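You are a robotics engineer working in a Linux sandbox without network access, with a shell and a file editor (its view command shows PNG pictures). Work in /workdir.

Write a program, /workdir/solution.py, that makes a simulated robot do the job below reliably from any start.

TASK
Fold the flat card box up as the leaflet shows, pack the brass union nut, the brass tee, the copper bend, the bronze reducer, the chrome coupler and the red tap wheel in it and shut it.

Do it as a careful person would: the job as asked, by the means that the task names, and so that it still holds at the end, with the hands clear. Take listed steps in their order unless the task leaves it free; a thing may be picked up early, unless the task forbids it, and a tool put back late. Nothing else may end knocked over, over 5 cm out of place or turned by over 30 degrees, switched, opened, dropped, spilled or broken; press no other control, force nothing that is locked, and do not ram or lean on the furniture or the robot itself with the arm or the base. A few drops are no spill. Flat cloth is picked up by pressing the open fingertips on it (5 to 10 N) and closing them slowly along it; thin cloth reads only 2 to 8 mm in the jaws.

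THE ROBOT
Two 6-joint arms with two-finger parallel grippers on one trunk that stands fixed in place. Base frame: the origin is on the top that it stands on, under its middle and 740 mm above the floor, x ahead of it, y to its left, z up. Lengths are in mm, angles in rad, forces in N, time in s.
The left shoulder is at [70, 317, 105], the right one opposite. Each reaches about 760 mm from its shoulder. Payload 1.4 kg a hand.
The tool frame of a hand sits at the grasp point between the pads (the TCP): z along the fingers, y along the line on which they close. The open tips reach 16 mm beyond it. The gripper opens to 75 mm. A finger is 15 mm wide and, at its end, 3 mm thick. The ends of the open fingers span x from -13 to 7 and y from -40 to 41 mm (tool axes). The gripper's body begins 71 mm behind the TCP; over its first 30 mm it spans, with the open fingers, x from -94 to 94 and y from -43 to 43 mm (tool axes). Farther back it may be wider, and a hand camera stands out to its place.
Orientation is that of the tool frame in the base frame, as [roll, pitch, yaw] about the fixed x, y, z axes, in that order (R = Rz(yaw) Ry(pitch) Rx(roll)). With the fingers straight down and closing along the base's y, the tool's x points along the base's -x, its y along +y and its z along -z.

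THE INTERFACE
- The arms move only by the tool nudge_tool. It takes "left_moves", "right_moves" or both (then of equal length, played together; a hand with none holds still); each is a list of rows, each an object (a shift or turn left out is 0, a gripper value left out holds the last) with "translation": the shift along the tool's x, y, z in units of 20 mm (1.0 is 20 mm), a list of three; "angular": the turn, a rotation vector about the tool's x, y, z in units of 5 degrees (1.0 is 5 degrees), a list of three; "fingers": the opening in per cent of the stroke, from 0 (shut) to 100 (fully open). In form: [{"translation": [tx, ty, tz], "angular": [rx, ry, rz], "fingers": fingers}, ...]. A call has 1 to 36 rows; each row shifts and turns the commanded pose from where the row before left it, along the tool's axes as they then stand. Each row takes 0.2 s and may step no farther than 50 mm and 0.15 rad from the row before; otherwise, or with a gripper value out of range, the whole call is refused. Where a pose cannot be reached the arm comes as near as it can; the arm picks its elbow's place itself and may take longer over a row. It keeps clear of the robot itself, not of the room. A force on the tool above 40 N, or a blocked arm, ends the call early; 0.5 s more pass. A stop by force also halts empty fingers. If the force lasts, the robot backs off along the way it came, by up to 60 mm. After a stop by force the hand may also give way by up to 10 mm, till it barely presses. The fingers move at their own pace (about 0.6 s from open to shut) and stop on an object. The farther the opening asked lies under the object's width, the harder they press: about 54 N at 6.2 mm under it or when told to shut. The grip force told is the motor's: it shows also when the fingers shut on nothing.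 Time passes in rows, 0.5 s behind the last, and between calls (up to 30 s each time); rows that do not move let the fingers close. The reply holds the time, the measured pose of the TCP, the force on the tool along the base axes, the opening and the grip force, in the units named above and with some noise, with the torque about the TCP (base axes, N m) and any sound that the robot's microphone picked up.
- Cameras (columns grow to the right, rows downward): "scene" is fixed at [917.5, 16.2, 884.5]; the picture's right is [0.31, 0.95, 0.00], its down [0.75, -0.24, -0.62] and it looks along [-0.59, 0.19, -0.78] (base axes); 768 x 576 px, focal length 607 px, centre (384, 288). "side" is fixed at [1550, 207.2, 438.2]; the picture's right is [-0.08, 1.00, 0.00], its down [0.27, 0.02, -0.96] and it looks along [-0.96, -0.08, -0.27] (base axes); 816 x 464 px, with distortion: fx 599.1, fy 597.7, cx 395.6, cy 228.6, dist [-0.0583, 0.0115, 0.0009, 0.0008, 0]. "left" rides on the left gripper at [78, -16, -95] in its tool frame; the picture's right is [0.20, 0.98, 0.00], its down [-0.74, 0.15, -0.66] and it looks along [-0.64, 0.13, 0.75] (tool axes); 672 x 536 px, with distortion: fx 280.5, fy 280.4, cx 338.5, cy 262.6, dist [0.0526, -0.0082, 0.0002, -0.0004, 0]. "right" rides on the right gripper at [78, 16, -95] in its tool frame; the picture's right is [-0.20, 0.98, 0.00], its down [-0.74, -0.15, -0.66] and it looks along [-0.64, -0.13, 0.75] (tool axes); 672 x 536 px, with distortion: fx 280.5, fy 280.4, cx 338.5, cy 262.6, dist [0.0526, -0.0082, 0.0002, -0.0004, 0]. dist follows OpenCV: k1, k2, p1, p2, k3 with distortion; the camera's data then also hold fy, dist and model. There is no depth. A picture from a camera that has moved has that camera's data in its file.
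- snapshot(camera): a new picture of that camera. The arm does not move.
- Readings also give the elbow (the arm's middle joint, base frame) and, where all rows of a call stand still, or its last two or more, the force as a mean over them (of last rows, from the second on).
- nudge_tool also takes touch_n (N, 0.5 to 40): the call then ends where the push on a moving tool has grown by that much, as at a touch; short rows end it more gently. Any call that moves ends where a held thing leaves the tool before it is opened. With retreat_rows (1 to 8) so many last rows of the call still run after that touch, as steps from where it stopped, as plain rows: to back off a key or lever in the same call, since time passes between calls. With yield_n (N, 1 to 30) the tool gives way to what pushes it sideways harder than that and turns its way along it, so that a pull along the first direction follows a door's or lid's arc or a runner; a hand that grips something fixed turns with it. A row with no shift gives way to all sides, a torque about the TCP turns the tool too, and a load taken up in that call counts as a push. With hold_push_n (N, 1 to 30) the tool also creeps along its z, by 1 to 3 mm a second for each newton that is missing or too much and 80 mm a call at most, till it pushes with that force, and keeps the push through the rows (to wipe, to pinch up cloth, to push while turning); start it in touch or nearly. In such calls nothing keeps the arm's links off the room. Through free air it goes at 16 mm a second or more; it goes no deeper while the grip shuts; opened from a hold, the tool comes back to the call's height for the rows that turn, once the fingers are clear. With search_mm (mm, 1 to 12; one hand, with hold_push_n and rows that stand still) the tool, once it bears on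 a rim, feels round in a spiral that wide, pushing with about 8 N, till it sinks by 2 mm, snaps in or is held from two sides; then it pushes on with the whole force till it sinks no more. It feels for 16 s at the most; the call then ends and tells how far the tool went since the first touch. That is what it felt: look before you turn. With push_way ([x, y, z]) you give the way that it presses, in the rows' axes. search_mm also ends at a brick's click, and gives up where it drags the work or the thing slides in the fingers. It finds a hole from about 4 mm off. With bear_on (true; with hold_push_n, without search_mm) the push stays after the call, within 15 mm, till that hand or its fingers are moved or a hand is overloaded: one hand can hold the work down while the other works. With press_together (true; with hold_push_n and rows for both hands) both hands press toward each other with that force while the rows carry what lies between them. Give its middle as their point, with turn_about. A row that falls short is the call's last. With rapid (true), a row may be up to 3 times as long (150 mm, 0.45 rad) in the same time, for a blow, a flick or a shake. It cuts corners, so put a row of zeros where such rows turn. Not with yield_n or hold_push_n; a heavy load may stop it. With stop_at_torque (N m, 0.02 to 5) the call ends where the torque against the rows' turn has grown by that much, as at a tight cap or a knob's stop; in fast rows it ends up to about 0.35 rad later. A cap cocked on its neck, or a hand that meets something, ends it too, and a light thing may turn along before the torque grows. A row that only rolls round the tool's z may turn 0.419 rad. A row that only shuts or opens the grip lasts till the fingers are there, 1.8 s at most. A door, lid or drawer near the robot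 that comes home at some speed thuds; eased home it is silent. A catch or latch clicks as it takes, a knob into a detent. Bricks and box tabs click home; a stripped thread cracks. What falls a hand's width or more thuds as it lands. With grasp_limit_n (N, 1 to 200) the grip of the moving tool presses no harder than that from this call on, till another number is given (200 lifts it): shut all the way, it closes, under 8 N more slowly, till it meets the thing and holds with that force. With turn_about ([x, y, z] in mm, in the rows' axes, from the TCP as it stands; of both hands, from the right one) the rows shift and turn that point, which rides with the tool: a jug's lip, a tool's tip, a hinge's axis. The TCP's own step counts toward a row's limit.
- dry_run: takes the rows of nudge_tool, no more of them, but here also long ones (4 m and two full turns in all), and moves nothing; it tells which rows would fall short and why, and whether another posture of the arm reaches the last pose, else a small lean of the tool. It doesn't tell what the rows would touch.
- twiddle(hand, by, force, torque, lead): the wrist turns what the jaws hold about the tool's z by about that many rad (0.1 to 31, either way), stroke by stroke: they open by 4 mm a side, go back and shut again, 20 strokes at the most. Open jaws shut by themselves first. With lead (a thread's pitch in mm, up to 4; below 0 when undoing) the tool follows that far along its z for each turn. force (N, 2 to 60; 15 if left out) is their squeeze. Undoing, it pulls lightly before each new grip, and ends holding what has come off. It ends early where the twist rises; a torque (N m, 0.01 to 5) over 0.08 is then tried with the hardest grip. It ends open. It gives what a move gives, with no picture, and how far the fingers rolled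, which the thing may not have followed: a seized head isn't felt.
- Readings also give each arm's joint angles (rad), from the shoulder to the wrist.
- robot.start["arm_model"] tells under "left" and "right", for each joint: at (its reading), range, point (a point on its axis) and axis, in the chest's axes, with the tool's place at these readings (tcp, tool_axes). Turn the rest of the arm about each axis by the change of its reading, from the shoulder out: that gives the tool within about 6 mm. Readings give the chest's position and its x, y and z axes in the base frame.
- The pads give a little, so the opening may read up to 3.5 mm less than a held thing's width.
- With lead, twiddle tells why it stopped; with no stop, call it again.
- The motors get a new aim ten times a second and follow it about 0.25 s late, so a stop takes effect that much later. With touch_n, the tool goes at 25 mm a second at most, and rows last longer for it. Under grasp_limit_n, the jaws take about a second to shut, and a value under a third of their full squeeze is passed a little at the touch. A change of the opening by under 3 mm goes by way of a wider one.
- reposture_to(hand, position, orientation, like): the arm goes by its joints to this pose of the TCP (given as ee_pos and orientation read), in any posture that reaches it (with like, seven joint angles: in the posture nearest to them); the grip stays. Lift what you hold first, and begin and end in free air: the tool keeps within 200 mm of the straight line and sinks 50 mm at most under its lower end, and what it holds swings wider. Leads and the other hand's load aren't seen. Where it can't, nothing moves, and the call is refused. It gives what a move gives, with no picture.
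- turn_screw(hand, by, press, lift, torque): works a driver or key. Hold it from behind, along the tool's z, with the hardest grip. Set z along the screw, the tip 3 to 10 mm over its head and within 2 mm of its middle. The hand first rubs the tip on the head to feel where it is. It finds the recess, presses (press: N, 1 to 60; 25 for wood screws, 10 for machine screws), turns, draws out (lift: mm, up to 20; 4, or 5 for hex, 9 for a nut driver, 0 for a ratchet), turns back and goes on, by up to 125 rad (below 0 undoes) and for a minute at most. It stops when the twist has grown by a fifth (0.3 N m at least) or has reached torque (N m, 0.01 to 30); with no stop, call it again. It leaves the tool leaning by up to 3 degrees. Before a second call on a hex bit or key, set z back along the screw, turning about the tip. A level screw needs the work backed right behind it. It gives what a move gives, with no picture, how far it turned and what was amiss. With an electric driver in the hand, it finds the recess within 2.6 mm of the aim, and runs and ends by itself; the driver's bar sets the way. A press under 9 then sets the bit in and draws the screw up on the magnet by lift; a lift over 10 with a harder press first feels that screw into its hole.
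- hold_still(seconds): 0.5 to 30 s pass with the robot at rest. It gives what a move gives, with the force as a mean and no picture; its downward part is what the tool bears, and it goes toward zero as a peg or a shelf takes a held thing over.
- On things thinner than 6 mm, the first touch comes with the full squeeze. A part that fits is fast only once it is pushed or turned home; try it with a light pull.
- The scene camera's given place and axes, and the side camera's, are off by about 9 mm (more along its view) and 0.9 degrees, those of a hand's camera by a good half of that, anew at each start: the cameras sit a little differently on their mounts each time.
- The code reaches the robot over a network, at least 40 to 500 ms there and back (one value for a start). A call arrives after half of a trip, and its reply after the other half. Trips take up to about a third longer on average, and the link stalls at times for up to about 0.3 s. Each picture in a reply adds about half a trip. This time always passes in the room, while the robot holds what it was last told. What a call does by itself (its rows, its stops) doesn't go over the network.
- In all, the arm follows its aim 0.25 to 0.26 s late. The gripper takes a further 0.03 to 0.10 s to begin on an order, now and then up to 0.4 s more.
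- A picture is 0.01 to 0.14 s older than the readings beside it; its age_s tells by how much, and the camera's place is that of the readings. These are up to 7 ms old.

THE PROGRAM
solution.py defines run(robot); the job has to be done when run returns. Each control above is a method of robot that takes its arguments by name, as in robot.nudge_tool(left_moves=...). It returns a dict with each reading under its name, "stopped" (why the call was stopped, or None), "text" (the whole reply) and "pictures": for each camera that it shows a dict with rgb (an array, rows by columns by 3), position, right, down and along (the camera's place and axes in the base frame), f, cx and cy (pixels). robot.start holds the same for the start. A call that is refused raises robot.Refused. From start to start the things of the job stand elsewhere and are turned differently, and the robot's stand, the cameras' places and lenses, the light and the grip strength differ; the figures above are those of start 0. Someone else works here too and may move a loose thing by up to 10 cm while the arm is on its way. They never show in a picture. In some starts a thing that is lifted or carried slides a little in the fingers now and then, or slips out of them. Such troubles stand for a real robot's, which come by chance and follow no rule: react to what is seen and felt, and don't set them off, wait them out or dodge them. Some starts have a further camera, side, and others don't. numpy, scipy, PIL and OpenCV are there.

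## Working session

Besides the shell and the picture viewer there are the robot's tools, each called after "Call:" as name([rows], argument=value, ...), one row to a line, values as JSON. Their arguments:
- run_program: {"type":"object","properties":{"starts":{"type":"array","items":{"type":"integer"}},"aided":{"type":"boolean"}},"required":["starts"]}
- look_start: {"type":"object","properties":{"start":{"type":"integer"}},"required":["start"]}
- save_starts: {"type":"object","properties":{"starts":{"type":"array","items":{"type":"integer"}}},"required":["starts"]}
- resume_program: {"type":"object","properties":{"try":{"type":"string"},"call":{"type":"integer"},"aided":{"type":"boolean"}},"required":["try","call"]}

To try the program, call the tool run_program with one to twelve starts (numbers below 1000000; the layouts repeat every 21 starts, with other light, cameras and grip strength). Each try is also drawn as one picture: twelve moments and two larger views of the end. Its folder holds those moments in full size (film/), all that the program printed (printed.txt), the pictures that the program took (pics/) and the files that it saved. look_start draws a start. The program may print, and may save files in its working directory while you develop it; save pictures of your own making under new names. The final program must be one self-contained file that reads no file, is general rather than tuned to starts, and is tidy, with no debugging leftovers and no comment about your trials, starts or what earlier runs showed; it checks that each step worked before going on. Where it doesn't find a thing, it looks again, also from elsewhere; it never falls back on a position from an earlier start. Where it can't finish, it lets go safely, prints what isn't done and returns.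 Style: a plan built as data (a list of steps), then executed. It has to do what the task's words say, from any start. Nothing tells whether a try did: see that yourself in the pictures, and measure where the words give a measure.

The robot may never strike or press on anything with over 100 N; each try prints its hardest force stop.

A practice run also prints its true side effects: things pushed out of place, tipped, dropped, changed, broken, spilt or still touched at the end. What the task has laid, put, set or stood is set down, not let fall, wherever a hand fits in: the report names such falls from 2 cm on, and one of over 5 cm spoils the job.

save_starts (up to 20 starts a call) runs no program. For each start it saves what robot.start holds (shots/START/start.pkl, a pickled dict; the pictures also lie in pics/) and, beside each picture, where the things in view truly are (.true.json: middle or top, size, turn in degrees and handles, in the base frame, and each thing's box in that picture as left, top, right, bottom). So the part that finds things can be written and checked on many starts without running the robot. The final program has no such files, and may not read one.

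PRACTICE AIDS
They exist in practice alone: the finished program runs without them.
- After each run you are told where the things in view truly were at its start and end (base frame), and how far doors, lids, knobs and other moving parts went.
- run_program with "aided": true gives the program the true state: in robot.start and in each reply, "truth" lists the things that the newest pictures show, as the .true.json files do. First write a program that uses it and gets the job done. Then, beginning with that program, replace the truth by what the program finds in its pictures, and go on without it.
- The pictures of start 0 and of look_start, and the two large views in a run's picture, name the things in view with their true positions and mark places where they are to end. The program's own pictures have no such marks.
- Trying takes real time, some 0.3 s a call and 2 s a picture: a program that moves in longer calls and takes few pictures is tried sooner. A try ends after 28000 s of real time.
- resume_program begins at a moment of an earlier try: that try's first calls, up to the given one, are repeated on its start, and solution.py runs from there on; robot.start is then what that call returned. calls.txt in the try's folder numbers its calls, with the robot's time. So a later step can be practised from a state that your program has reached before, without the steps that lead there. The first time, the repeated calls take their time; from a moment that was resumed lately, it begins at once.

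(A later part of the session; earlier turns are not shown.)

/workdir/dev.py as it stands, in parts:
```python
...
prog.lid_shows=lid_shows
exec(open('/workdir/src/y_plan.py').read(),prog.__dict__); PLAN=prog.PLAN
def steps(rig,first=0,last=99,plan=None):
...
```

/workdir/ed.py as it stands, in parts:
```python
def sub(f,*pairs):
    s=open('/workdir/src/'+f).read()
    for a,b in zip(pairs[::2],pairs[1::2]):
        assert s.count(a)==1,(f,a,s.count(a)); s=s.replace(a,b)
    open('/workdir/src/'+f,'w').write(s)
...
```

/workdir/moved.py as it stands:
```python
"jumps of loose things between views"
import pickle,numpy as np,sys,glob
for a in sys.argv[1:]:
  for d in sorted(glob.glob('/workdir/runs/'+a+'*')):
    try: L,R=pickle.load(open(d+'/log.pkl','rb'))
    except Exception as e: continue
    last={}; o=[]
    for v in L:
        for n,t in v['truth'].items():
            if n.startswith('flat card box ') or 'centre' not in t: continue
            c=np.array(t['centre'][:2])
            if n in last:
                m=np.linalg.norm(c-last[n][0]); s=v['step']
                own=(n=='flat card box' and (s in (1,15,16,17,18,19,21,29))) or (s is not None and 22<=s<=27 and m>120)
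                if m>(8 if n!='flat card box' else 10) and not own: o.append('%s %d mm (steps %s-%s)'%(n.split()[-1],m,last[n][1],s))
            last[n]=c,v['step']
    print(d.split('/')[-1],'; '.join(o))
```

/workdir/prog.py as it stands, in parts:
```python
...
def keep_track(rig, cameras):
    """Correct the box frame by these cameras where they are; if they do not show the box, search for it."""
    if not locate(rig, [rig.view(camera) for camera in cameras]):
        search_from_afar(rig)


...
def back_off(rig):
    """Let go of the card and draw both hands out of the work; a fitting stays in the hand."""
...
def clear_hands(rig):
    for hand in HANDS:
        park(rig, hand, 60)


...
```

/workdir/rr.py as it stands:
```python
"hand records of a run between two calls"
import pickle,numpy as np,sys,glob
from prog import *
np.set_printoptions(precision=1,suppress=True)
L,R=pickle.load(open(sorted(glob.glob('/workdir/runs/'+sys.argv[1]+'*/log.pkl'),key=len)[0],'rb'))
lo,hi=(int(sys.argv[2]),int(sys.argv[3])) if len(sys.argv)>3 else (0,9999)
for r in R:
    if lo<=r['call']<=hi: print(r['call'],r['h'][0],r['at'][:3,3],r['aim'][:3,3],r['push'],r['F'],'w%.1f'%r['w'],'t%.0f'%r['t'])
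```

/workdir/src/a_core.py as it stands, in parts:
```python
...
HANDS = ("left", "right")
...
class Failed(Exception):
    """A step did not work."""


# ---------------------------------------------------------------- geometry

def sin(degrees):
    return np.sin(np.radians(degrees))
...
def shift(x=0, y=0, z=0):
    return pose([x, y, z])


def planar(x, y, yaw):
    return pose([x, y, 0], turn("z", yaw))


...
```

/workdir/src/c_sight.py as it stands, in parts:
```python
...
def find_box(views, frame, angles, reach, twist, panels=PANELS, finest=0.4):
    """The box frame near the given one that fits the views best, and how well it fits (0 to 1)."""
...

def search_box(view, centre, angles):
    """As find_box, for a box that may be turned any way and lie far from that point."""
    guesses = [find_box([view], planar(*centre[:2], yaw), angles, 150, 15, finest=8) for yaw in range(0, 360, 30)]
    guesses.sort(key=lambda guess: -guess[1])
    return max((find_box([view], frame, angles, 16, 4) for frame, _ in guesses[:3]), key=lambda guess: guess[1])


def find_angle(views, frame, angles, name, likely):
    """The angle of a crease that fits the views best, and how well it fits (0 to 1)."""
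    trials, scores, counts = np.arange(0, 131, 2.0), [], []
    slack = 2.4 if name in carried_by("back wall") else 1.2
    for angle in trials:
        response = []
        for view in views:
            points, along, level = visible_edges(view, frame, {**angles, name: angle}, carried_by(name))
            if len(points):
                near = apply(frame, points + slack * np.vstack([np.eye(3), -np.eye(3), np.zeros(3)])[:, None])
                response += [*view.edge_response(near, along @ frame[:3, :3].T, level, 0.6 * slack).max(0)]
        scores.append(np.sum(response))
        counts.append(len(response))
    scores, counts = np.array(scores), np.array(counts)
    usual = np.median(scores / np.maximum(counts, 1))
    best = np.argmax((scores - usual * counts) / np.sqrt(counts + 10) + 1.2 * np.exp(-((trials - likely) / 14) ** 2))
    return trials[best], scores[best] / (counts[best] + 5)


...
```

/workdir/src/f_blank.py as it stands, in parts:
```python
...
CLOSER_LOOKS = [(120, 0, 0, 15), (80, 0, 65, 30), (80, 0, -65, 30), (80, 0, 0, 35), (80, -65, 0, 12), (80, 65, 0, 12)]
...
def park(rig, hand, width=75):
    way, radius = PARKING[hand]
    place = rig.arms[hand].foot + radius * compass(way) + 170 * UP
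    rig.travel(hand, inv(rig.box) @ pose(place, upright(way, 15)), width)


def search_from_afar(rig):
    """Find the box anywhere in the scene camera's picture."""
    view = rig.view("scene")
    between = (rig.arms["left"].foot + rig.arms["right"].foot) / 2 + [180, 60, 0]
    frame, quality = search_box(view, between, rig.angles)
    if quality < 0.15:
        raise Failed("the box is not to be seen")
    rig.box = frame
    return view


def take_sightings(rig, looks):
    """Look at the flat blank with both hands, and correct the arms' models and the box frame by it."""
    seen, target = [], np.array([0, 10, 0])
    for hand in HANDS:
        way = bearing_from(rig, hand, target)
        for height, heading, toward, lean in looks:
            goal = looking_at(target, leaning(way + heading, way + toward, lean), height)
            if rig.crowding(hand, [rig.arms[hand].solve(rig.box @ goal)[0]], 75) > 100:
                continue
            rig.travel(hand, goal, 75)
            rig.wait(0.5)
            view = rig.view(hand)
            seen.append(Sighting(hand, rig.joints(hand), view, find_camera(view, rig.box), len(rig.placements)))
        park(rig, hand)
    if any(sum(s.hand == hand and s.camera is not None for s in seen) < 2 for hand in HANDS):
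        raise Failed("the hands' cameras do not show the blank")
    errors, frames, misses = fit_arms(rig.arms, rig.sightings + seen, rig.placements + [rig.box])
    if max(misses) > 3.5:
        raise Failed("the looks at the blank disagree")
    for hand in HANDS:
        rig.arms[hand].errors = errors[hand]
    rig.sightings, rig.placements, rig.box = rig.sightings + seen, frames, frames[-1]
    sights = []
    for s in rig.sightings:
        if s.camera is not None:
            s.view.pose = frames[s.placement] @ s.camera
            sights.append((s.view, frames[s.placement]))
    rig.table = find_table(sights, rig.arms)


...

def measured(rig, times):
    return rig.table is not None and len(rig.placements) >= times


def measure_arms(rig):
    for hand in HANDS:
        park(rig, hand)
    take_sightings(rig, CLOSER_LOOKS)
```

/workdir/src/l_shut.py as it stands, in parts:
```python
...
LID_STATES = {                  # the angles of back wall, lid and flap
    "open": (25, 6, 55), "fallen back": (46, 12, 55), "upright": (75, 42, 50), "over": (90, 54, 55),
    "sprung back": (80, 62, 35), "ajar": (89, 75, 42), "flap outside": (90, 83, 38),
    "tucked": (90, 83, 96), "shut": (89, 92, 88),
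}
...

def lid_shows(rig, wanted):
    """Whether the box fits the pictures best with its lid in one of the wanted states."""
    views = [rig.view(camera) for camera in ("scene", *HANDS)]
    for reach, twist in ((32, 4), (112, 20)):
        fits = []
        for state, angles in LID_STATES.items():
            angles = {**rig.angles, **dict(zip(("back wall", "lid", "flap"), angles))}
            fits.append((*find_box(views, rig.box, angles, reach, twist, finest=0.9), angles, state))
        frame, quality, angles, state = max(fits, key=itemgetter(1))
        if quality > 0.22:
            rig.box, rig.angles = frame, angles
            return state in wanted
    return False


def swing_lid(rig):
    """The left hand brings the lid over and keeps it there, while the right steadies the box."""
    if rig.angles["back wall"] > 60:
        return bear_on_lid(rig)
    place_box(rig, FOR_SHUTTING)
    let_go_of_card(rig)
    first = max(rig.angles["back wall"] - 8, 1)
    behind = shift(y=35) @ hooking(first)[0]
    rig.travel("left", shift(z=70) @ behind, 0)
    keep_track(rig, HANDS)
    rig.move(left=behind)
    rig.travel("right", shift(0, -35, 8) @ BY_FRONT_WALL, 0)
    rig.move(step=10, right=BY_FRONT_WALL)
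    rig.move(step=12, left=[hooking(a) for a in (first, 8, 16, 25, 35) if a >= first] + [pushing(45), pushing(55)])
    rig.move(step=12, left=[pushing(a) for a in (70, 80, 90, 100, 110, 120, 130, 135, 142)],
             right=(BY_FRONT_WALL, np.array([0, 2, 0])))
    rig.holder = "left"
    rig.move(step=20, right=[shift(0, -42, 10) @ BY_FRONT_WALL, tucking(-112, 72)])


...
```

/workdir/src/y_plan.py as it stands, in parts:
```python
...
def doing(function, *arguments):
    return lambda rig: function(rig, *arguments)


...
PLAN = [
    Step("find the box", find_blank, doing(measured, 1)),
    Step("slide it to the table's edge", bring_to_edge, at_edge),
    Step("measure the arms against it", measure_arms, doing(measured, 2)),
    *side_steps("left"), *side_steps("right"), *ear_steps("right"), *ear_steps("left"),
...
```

```bash
cd /workdir; cat > /tmp/e.py <<'E'
import sys; sys.path.insert(0,'/workdir')
from ed import *
between('c_sight.py','def search_box(','def find_angle','''def search_box(view, frame, angles, turns):
    """As find_box, for a box that may lie far from that frame and be turned by about one of these angles."""
    guesses = [find_box([view], frame @ planar(0, 0, yaw), angles, 150, 15, finest=8) for yaw in turns]
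    guesses.sort(key=lambda guess: -guess[1])
    return max((find_box([view], frame, angles, 16, 4) for frame, _ in guesses[:3]), key=lambda guess: guess[1])


''')
between('f_blank.py','def search_from_afar(','def take_sightings','''def search_from_afar(rig):
    """Find the box in the scene camera's picture: anywhere at first, later around its last place."""
    view = rig.view("scene")
    between = shift(*(rig.arms["left"].foot + rig.arms["right"].foot) / 2 + [180, 60, 0])
    centre, turns = (between, range(0, 360, 30)) if rig.table is None else (rig.box, (-30, 0, 30))
    frame, quality = search_box(view, centre, rig.angles, turns)
    if quality < 0.15:
        raise Failed("the box is not to be seen")
    rig.box = frame
    return view


''')
between('f_blank.py','def measured(','def measure_arms','''def measured(rig):
    """Whether the arms have been measured against the blank where it now lies."""
    return rig.table is not None and np.allclose(rig.placements[-1], rig.box)


''')
sub('f_blank.py','''        park(rig, hand)
    take_sightings(rig, CLOSER_LOOKS)''','''        park(rig, hand)
    keep_track(rig, ["scene", *HANDS])
    take_sightings(rig, CLOSER_LOOKS)''')
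sub('y_plan.py','doing(measured, 1)','measured','doing(measured, 2)','measured')
between('l_shut.py','def lid_shows(','def swing_lid','''def lid_fit(rig, views, reach, twist):
    """The box frame, the quality, the angles and the name of the lid's state that fits the views best."""
    fits = []
    for state, angles in LID_STATES.items():
        angles = {**rig.angles, **dict(zip(("back wall", "lid", "flap"), angles))}
        fits.append((*find_box(views, rig.box, angles, reach, twist, finest=0.9), angles, state))
    return max(fits, key=itemgetter(1))


def lid_shows(rig, wanted):
    """Whether the lid shows in one of the wanted states; if it shows in none, the hands are taken out of the way."""
    for _ in range(2):
        views = [rig.view(camera) for camera in ("scene", *HANDS)]
        fit = lid_fit(rig, views, 32, 4)
        if fit[1] < 0.22:
            fit = max(fit, lid_fit(rig, views, 112, 20), key=itemgetter(1))
        if fit[1] > 0.17:
            rig.box, _, rig.angles, state = fit
            return state in wanted
        back_off(rig)
        clear_hands(rig)
    raise Lost("the lid is not to be made out")


''')
sub('a_core.py','''    """A step did not work."""
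''','''    """A step did not work."""


class Lost(Exception):
    """The state of the work is not known, so that no further try is safe."""
''')
E
python3 /tmp/e.py; python3 build.py; python3 rr.py 082_start1023 236 275 | cut -c1-120;  sed -n '/STEP 12 /,/STEP 15 /p' runs/082_start1023/dev.txt | cut -c1-110 | grep -v find_; python3 moved.py 082 | sed 's/[a-z]* [0-9]* mm (steps 29-29);*//g; s/bend 1[01][0-9] mm (steps 24-24);//'
```

```text
237 r [  -9.6 -150.   117.4] [ -10.1 -149.6  116.8] [0. 0. 0.] [-4.   2.1 -1. ] w43.9 t448
238 r [ -10.7 -147.9   64.2] [ -10.1 -149.6   66.8] [0. 0. 0.] [-2.2  1.5 -0.5] w43.9 t450
239 r [ -9.7 -57.1  47.5] [-10.1 -49.1  39.5] [-0.  1. -9.] [-0.  -4.2 10.9] w43.9 t456
240 r [-10.8 -51.7  54. ] [-10.1 -49.2  52.8] [-0.  1.  0.] [ 0.4 -1.1  1. ] w47.9 t458
241 r [-11.  -55.6  53.8] [-10.1 -52.3  51.2] [-0.  1.  0.] [-2.9  0.7  0.6] w41.0 t459
242 r [ -9.7 -53.1  34.7] [-10.1 -50.8  40.2] [-0.  1. -9.] [-0.  -2.3  7.2] w41.0 t461
243 r [-10.2 -56.1  31.4] [-10.1 -53.2  35.6] [ -0.   1. -17.] [ 0.2 -1.6 16.1] w37.8 t463
245 r [-11.1 -49.8  40.7] [-10.1 -49.2  52.8] [-0.  1.  0.] [-3.3  3.7 -4.6] w52.6 t468
246 r [-10.8 -49.9  42.5] [-10.1 -52.3  51.2] [-0.  1.  0.] [ 0.1  1.7 -3.2] w52.6 t469
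247 r [ -9.5 -52.9  22.1] [-10.1 -50.8  40.2] [-0.  1. -9.] [ 0.9 -1.8  2.5] w47.2 t471
248 r [ -9.5 -56.6   6.3] [-10.1 -53.2  35.6] [ -0.   1. -20.] [ 0.8  0.  11. ] w41.8 t474
250 r [-10.2 -55.4  -2.6] [-10.1 -58.1  11.3] [ -0.   1. -10.] [ 3.  -0.3  7.8] w37.8 t479
251 r [-11.5 -45.7  45.9] [-10.1 -49.2  52.8] [-0.  1.  0.] [-4.6  5.3 -3.6] w50.0 t482
252 r [-11.3 -46.1  45.7] [-10.1 -52.3  51.2] [-0.  1.  0.] [-3.1  3.5 -2.3] w49.7 t483
253 r [ -9.8 -54.1  16.6] [-10.1 -50.8  40.2] [-0.  1. -9.] [ 2.5 -2.1  0.7] w43.6 t485
254 r [-10.2 -56.4  -0.3] [-10.1 -53.2  35.6] [ -0.   1. -23.] [-0.4  1.   9.6] w41.8 t488
256 r [ -9.5 -56.3  -1.5] [-10.1 -58.1  11.3] [ -0.   1. -10.] [2.3 0.5 9.7] w40.3 t493
257 r [ -8.3 -51.3  49.2] [-10.1 -49.2  52.8] [-0.  1.  0.] [-3.4  1.  -1.9] w47.9 t496
258 r [ -8.  -52.   49.4] [-10.1 -52.3  51.2] [-0.  1.  0.] [-1.   1.   0.6] w46.8 t498
259 r [ -8.4 -56.8  16.9] [-10.1 -50.8  40.2] [-0.  1. -9.] [ 2.7 -2.4  0.7] w46.4 t500
260 r [ -8.  -66.4   0.3] [-10.1 -53.2  35.6] [ -0.   1. -26.] [-2.1  0.4 12.7] w45.4 t502
262 r [ -7.  -69.2  -2.6] [-10.1 -58.1  11.3] [ -0.   1. -10.] [ 2.9 -3.4  9.4] w43.9 t507
263 r [ -7.9 -51.3  49. ] [-10.1 -49.2  52.8] [-0.  1.  0.] [-2.3  2.  -3.1] w48.2 t511
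264 r [ -7.8 -52.6  49. ] [-10.1 -52.3  51.2] [-0.  1.  0.] [-2.9  1.5  0.2] w47.2 t512
265 r [ -8.  -56.8  15.6] [-10.1 -50.8  40.2] [-0.  1. -9.] [ 2.2 -2.1  0. ] w46.8 t514
266 r [ -6.6 -67.7  -2.8] [-10.1 -53.2  35.6] [ -0.   1. -26.] [ 0.5 -0.7 13.2] w43.6 t516
268 r [ -5.6 -66.2  -2. ] [-10.1 -58.1  11.3] [ -0.   1. -10.] [ 3.7 -3.2 10.5] w43.2 t522
269 l [ -3.3 100.6   6. ] [ -2.8 107.   -2.6] [0. 0. 0.] [1.7 5.  7.8] w0.0 t524
270 l [ -2.9 133.6 102.8] [ -3.2 134.  100. ] [0. 0. 0.] [-0.1  0.3 -0.3] w0.0 t527
271 r [ -8.  -67.   -3.7] [ -6.8 -65.8  -3.1] [0. 0. 0.] [-1.6  1.   2.7] w59.4 t528
272 r [ -7.1 -79.3  98.4] [ -6.6 -77.8  99.9] [0. 0. 0.] [-0.4  1.  -0.9] w59.0 t531
273 l [ 1.  96.6 64.9] [ 0.  94.9 68. ] [0. 0. 0.] [-0.5  0.4  0.7] w0.0 t532
STEP 12 fold the wall's top over call 218 t 409 real 607 mem 302
  !! 225 stopped in row 8 (right hand): the held thing left the tool; the commanded pose is now the measured o
   view 41 r true (-41.1 22.7 3.0) lbe=
   view 42 r true (-41.1 22.7 3.0) lbe=
   view 43 s true (-41.1 22.7 3.0) lbe=
  CHECK True fw 46/None wt 52/None
STEP 13 fold the inner wall down call 236 t 443 real 650 mem 302
Trouble in the step 'fold the inner wall down': the inner wall does not give way.
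   view 44 l true (-41.8 24.8 2.0) tilt
   view 45 r true (-41.8 24.8 2.0) tilt
STEP 14 press its tabs into the slots call 288 t 563 real 840 mem 302
  !! 298 heard: click, click
   view 46 r true (-41.1 24.1 2.0) lbe=
  CHECK True fw 88/None
STEP 15 raise the back wall and the lid call 302 t 593 real 903 mem 302
082_start1008  reducer 9 mm (steps 25-25); coupler 9 mm (steps 26-26); wheel 97 mm (steps 27-27);      
082_start1012  wheel 105 mm (steps 27-27);      
082_start1014  wheel 103 mm (steps 27-27);      
082_start1020  wheel 101 mm (steps 27-27);      
082_start1022 tee 80 mm (steps 23-23); bend 66 mm (steps 24-24);  wheel 104 mm (steps 27-27);      
082_start1023  wheel 103 mm (steps 27-27);      
082_start1024  wheel 99 mm (steps 27-27);      
082_start1026  coupler 100 mm (steps 26-26); coupler 8 mm (steps 26-26);      
082_start1027  coupler 102 mm (steps 26-26);      
```

```bash
cd /workdir; wc -l src/*.py; cat src/y_plan.py; cat src/x_recover.py; cat src/a_core.py
```

```text
  277 src/a_core.py
  117 src/b_box.py
  235 src/c_sight.py
   94 src/d_fittings.py
  174 src/e_rig.py
  144 src/f_blank.py
   68 src/g_look.py
  235 src/h_walls.py
  133 src/i_lid.py
  142 src/k_pack.py
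  112 src/l_shut.py
   38 src/x_recover.py
   82 src/y_plan.py
 1851 total
# ---------------------------------------------------------------- the plan

Step = namedtuple("Step", "text action check")


def doing(function, *arguments):
    return lambda rig: function(rig, *arguments)


def showing(places, creases):
    return doing(creases_stand, places, creases)


def side_steps(side):
    places = [side + " flank", side + " corner", "scene"]
    return [Step(f"raise the {side} side", doing(raise_side, side), showing(places, {side + " side": (68, 79, 110)}))]


def ear_steps(side):
    places = [side + " flank", side + " corner", "scene"]
    return [
        Step(f"fold in the {side} back ear", doing(fold_ear, side, 1),
             showing(places, {side + " side": (50, 68, 110), side + " back ear": (86, 98, 130)})),
        Step(f"fold in the {side} front ear", doing(fold_ear, side, -1),
             showing(places, {side + " side": (50, 68, 110), side + " front ear": (60, 80, 110)})),
        Step(f"set the {side} side upright", doing(straighten_side, side), showing(places, {side + " side": (70, 80, 110)})),
    ]


FRONT = ["left corner", "left flank", "scene"]
LID = ["left, scene", "by the lid", "right corner"]
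PLAN = [
    Step("find the box", find_blank, measured),
    Step("slide it to the table's edge", bring_to_edge, at_edge),
    Step("measure the arms against it", measure_arms, measured),
    *side_steps("left"), *side_steps("right"), *ear_steps("right"), *ear_steps("left"),
    Step("raise the front wall", raise_front, showing(FRONT, {"front wall": (33, 48, 75)})),
    Step("fold the wall's top over", crease_wall_top, showing(FRONT, {"front wall": (20, 42, 75), "wall top": (38, 52, 90)})),
    Step("fold the inner wall down", fold_inner_wall, inner_wall_down),
    Step("press its tabs into the slots", seat_tabs, front_locked),
    Step("raise the back wall and the lid", doing(lift_lid, (112, 229), 94), showing(LID, {"back wall": (24, 39, 50)})),
    Step("fold in the right wing", doing(crease_wing, "right"), showing(LID, {"back wall": (16, 29, 42), "right wing": (60, 78, 130)})),
    Step("fold in the left wing", doing(crease_wing, "left"), showing(LID, {"back wall": (16, 28, 42), "left wing": (60, 78, 130)})),
    Step("fold in the flap", crease_flap, showing(LID, {"back wall": (0, 16, 40), "flap": (44, 58, 85)})),
    Step("set the right wing upright", doing(press_wing, "right"), showing(LID, {"back wall": (0, 7, 40), "right wing": (86, 93, 130)})),
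    Step("set the left wing upright", doing(press_wing, "left"), showing(LID, {"back wall": (0, 6, 40), "left wing": (86, 93, 130)})),
    Step("raise the lid again", doing(lift_lid, (70, 243), 82), showing(LID, {"back wall": (18, 28, 44)})),
    *[Step(f"pack the {name}", doing(pack, name), doing(packed, [name])) for name in FITTINGS],
    Step("see that all six are in the box", pack_the_rest, doing(packed, FITTINGS)),
    Step("swing the lid over", swing_lid, doing(lid_shows, ["over", "sprung back", "ajar"])),
    Step("tuck the flap in", tuck_flap, doing(lid_shows, ["tucked", "shut"])),
    Step("press the lid home", press_lid, doing(lid_shows, ["shut"])),
    Step("take the hands away", clear_hands, hands_clear),
]
TRIES = 4


def carry_out(rig, step):
    """Do a step till its check passes; whether it did."""
    for _ in range(TRIES):
        try:
            step.action(rig)
            if step.check(rig):
                return True
            print(f"Not yet done: {step.text}.")
        except Failed as trouble:
            print(f"Trouble in the step '{step.text}': {trouble}.")
            back_off(rig)
            with suppress(Failed):
                if step.check(rig):
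                    return True
    return False


def run(robot):
    rig = Rig(robot)
    for index, step in enumerate(PLAN):
        if not carry_out(rig, step):
            let_go(rig)
            print("Not done:", "; ".join(step.text for step in PLAN[index:]) + ".")
            return
    print("The box is folded, packed and shut.")
# ---------------------------------------------------------------- getting out of trouble

def back_off(rig):
    """Let go of the card and draw both hands out of the work; a fitting stays in the hand."""
    if rig.width("left") < 12:
        rig.carrying = None
    for hand in HANDS:
        tip, width = rig.at(hand), rig.width(hand)
        with suppress(Failed):
            if hand == "left" and rig.carrying is not None:
                rig.move(left=shift(z=max(70 - tip[2, 3], 0)) @ tip)
            elif tip[2, 3] < 150:
                rig.move(grip={hand: min(width + 16, 75) if width > 1 else 0}, squeeze=FULL_SQUEEZE, **{hand: tip})
                out = tip @ shift(z=-50)
                rig.move(step=15, **{hand: [out, shift(z=max(100 - out[2, 3], 10)) @ out]})
    rig.holder, rig.pinching = None, False


def let_go(rig):
    """Put a fitting back that is still in the hand, and take the hands away."""
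    back_off(rig)
    with suppress(Failed):
        if rig.carrying is not None:
            place = inv(rig.box) @ rig.carrying
            rig.move(left=[shift(z=60) @ place, shift(z=12) @ place, place])
            rig.carrying = None
            back_off(rig)
        clear_hands(rig)


def clear_hands(rig):
    for hand in HANDS:
        park(rig, hand, 60)


def hands_clear(rig):
    card = np.pad(apply(rig.box, card_points(rig.angles)), [(0, 0), (0, 1)])
    return all(gap(rig.balls(hand), card) > 20 for hand in HANDS)
"""Fold a flat mailer box, pack six fittings in it and shut it.

Lengths are in mm, forces in N and angles in degrees, except for joint angles.
The pose of a hand is that of the point between the very ends of its fingers.
The box frame lies under the middle of the box's floor: x to its right, y to its lid, z up.
The table frame lies on the table's edge: x along it, y inward.
"""
import math
import re
from collections import namedtuple
from contextlib import suppress
from itertools import combinations, product
from operator import itemgetter

import cv2
import numpy as np
from numpy.linalg import inv, norm
from scipy.optimize import least_squares
from scipy.spatial.distance import cdist
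from scipy.spatial.transform import Rotation

HANDS = ("left", "right")
OTHER = {"left": "right", "right": "left"}
UP = np.array([0, 0, 1.0])


class Failed(Exception):
    """A step did not work."""


class Lost(Exception):
    """The state of the work is not known, so that no further try is safe."""


# ---------------------------------------------------------------- geometry

def sin(degrees):
    return np.sin(np.radians(degrees))


def cos(degrees):
    return np.cos(np.radians(degrees))


def unit(v):
    v = np.asarray(v, float)
    return v / np.maximum(norm(v, axis=-1, keepdims=True), 1e-9)


def compass(way):
    return np.array([cos(way), sin(way), 0.0])


def bearing(v):
    return math.degrees(math.atan2(v[1], v[0]))


def wrap(angle, period=360):
    return (angle + period / 2) % period - period / 2


def rotation(vector):
    return cv2.Rodrigues(np.asarray(vector, float))[0]


def rotation_vector(R):
    w = np.array([R[2, 1] - R[1, 2], R[0, 2] - R[2, 0], R[1, 0] - R[0, 1]]) / 2
    c = (np.trace(R) - 1) / 2
    if norm(w) < 1e-6:
        return w if c > 0 else cv2.Rodrigues(np.ascontiguousarray(R))[0].ravel()
    return unit(w) * math.atan2(norm(w), c)


def turn(axis, degrees):
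    return rotation(np.eye(3)["xyz".index(axis)] * math.radians(degrees))


def pose(position=(0, 0, 0), R=np.eye(3)):
    T = np.eye(4)
    T[:3, :3], T[:3, 3] = R, position
    return T


def shift(x=0, y=0, z=0):
    return pose([x, y, z])


def planar(x, y, yaw):
    return pose([x, y, 0], turn("z", yaw))


def yaw_of(T):
    return bearing(T[:3, 0])


def about(point, R):
    return pose(np.asarray(point) - R @ point, R)


def small_motion(x):
    """The pose for a shift in mm and a rotation vector in degrees."""
    return pose(x[:3], rotation(np.radians(x[3:])))


def apply(T, points):
    return np.asarray(points, float) @ T[:3, :3].T + T[:3, 3]


def blend(A, B, t):
    R = rotation(rotation_vector(B[:3, :3] @ A[:3, :3].T) * t) @ A[:3, :3]
    return pose(A[:3, 3] * (1 - t) + B[:3, 3] * t, R)


def strides(A, B, step, angle):
    """How many strides of that length and that angle (rad) lie between two poses."""
    return max(norm(A[:3, 3] - B[:3, 3]) / step, norm(rotation_vector(A[:3, :3].T @ B[:3, :3])) / angle)


def upright(heading, pitch=0):
    """Fingers down, the camera looking along heading, the tips ahead of the wrist by pitch."""
    return turn("z", heading) @ turn("y", -pitch) @ np.diag([-1.0, 1, -1])


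def leaning(heading, way, amount):
    """As upright, but with the fingers pointing toward the compass direction way by amount."""
    return rotation(math.radians(amount) * compass(way - 90)) @ upright(heading)


def pointing(z, x):
    """The fingers point along z, and the camera's side faces x as nearly as it can."""
    z = unit(z)
    x = unit(x - z * np.dot(x, z))
    return np.c_[x, np.cross(z, x), z]


# ---------------------------------------------------------------- the arms

TIP = shift(z=16)
JOINTS = [0, 1, 3, 4, 5, 6]
STIFFNESS = np.array([80, 80, 80, 10, 10, 10.0])                # N m per rad
STICTION = np.radians([0.36, 0.8, 0.8, 0.5, 0.4, 0.45])         # how far a joint trails its aim
LINK_MASS = np.array([1.4, 1.0, 0.45, 0.4, 0.7])
FINGER_BALLS = np.array([(-2, 2, -3, 7), (-5, 3, -13, 11), (-11, 5, -26, 16), (-20, 7, -44, 25), (-30, 9, -64, 34.0)])
HAND_BALLS = np.array([(x, y, -95, 36.0) for x in (-20, -70) for y in (-20, 20)]
                      + [(-44, 0, -140, 36), (-44, 0, -190, 38)])

# An arm's errors: joint offsets, sag per N m of weight, its foot's shift and tilt, its camera's shift and turn.
ERROR_MEAN = np.r_[np.zeros(6), 0, 0.08, 0.3, 0.45, 0.8, 0.4, np.zeros(11)]
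ERROR_SPREAD = np.r_[[2.5] * 6, 0.01, 0.08, 0.2, 0.3, 0.5, 0.5, 8, 8, 4, 0.4, 0.4, 3, 3, 6, [0.5] * 3]


def reading(reply, hand):
    roll, pitch, yaw = np.degrees(reply[hand + "_orientation"])
    return pose(reply[hand + "_ee_pos"], turn("z", yaw) @ turn("y", pitch) @ turn("x", roll))


def camera_pose(picture):
    u, _, v = np.linalg.svd(np.array([picture["right"], picture["down"], picture["along"]], float).T)
    return pose(picture["position"], u @ v)


class Arm:
    """Kinematics of one arm, its measured errors, and what its soft joints were last told."""

    def __init__(self, name, start):
        model, chest = start["arm_model"][name], np.array(start["chest position"])
        self.name = name
        self.zero = np.array(model["at"])[JOINTS]
        self.axes = unit(np.array(model["axis"])[JOINTS])
        self.points = np.array(model["point"])[JOINTS] + chest
        self.limits = np.array(model["range"])[JOINTS]
        u, _, v = np.linalg.svd(np.array(model["tool_axes"]).T)
        self.tool = pose(np.array(model["tcp"]) + chest, u @ v)
        self.mount = inv(reading(start, name) @ TIP) @ camera_pose(start["pictures"][name])
        self.foot = self.points[0] * [1, 1, 0]
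        self.errors = ERROR_MEAN.copy()
        self.told = self.tool.copy()
        self.goal, self.push, self.drag = self.zero.copy(), np.zeros(3), np.zeros(6)

    def chain(self, q):
        """The TCP as the motors reckon it, and the joints' axes and places."""
        T, axes, points = np.eye(4), np.empty((6, 3)), np.empty((6, 3))
        for i, angle in enumerate(q - self.zero):
            axes[i], points[i] = T[:3, :3] @ self.axes[i], apply(T, self.points[i])
            T = T @ about(self.points[i], rotation(self.axes[i] * angle))
        return T @ self.tool, axes, points

    def weight_torque(self, q):
        T, axes, p = self.chain(q)
        centres = np.vstack([(p[1:4] + p[2:5]) / 2, p[5], apply(T, [-40, 0, -90])])
        borne = LINK_MASS * (np.arange(1, 6) >= np.arange(6)[:, None])
        lever = ((centres - p[:, None]) * borne[..., None]).sum(1)
        return 9.81e-3 * (lever[:, 0] * axes[:, 1] - lever[:, 1] * axes[:, 0])

    def true_chain(self, q, errors=None):
        e = self.errors if errors is None else errors
        T, axes, points = self.chain(q + np.radians(e[:6] + e[6:12] * self.weight_torque(q)))
        return small_motion(np.r_[e[12:17], 0]) @ T @ TIP, axes, points + e[12:15]

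    def tip(self, q, errors=None):
        return self.true_chain(q, errors)[0]

    def true_mount(self, errors=None):
        return self.mount @ small_motion((self.errors if errors is None else errors)[17:])

    def balls(self, q, width):
        """Balls (x, y, z, radius) that cover the arm and its hand; the last one is the camera."""
        T, axes, p = self.true_chain(q)
        finger = FINGER_BALLS + [0, width / 2, 0, 0]
        hand = np.vstack([finger, finger * [1, -1, 1, 1], HAND_BALLS, [*self.mount[:3, 3] - [0, 0, 8], 24]])
        hand[:, :3] = apply(T, hand[:, :3])
        forearm = p[3] + 0.97 * rotation(0.24 * axes[2]) @ (p[2] - p[3])
        motor = axes[4] if self.name == "left" else -axes[4]
        links = np.vstack([np.linspace(p[0], p[1], 2), np.linspace(p[1], p[2], 7),
                           np.linspace(forearm, p[3], 7), np.linspace(p[3], p[4], 2), p[4] + 55 * motor])
        return np.vstack([np.c_[links, np.full(len(links), 38)], hand])

    def ideal_joints(self, T):
        wrist = apply(T, [-44, 0, -182.2]) - self.points[0]
        azimuth = math.atan2(wrist[1], wrist[0])
        R = rotation([0, 0, -azimuth]) @ T[:3, :3]
        pitch, side = math.atan2(R[0, 2], R[2, 2]) % (2 * np.pi), math.asin(np.clip(R[1, 2], -1, 1))
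        x = math.hypot(wrist[0], wrist[1]) - 20 - 74 * math.sin(pitch)
        z = wrist[2] - 40.9 - 74 * math.cos(pitch)
        upper, lower = 264, 252.3
        bend = math.acos(np.clip((x * x + z * z - upper ** 2 - lower ** 2) / (2 * upper * lower), -1, 1))
        shoulder = math.atan2(x, z) - math.atan2(lower * math.sin(bend), upper + lower * math.cos(bend))
        elbow = bend + 0.2402
        R = rotation([side, 0, 0]) @ rotation([0, -pitch, 0]) @ R
        k = 1 if self.name == "right" else -1
        return np.array([k * azimuth, shoulder, elbow, pitch - shoulder - elbow,
                         np.pi / 2 - k * side, k * math.atan2(R[1, 0], R[0, 0])])

    def solve(self, T):
        """Joints for a pose, and by how much they miss it; the hand tilts outward where it must."""
        low, high = self.limits[:, 0] + 0.03, self.limits[:, 1] - 0.03
        across = compass(bearing(T[:3, 3] - self.foot) - 90)
        for tilt in np.arange(0, 45, 0.5):
            aim = pose(T[:3, 3], rotation(across * math.radians(tilt)) @ T[:3, :3])
            q = self.ideal_joints(aim)
            if q[3] > high[3] + 0.15 or q[2] < 0.3:
                continue
            for _ in range(4):
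                q = self.ideal_joints(aim @ inv(self.tip(q)) @ self.chain(q)[0] @ TIP)
            if q[3] <= high[3] - 0.02 and q[2] > 0.55:
                break
        q = np.clip(q, low, high)
        return q, strides(self.tip(q), T, 1, math.radians(1))

    def swing(self, start, end):
        """Even steps from one set of joints to another, each short enough for a row."""
        places = [self.chain(q)[0] for q in np.linspace(start, end, 5)]
        n = math.ceil(4 * max(strides(A, B, 42, 0.13) for A, B in zip(places, places[1:])))
        return list(np.linspace(start, end, max(n, 1) + 1)[1:])

    def force_for(self, q, distance):
        """The push that would shift the free fingertips by that vector."""
        T, axes, points = self.true_chain(q)
        levers = np.cross(axes, T[:3, 3] - points)
        return np.linalg.solve(levers.T @ (levers / STIFFNESS[:, None]) / 1000, distance)

    def mind(self, q):
        """Where friction has left a free joint off its aim, pull it the way that it has to go."""
        if not self.push.any():
            self.drag = np.where(abs(self.goal - q) > STICTION / 2, np.sign(self.goal - q), self.drag)

    def row(self, q, push):
        """The row that brings the joints to q while the fingertips push with that force."""
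        T, axes, points = self.true_chain(q)
        self.drag = np.clip(self.drag + (q - self.goal) / math.radians(0.15), -1, 1)
        self.goal, self.push = q, push
        torque = np.cross(axes, T[:3, 3] - points) @ push / 1000
        move = inv(self.told) @ self.chain(q + self.drag * STICTION + torque / STIFFNESS)[0]
        move = blend(np.eye(4), move, 1 / max(1, strides(np.eye(4), move, 49, 0.148)))
        self.told = self.told @ move
        return {"translation": (move[:3, 3] / 20).tolist(),
                "angular": (np.degrees(rotation_vector(move[:3, :3])) / 5).tolist()}
```

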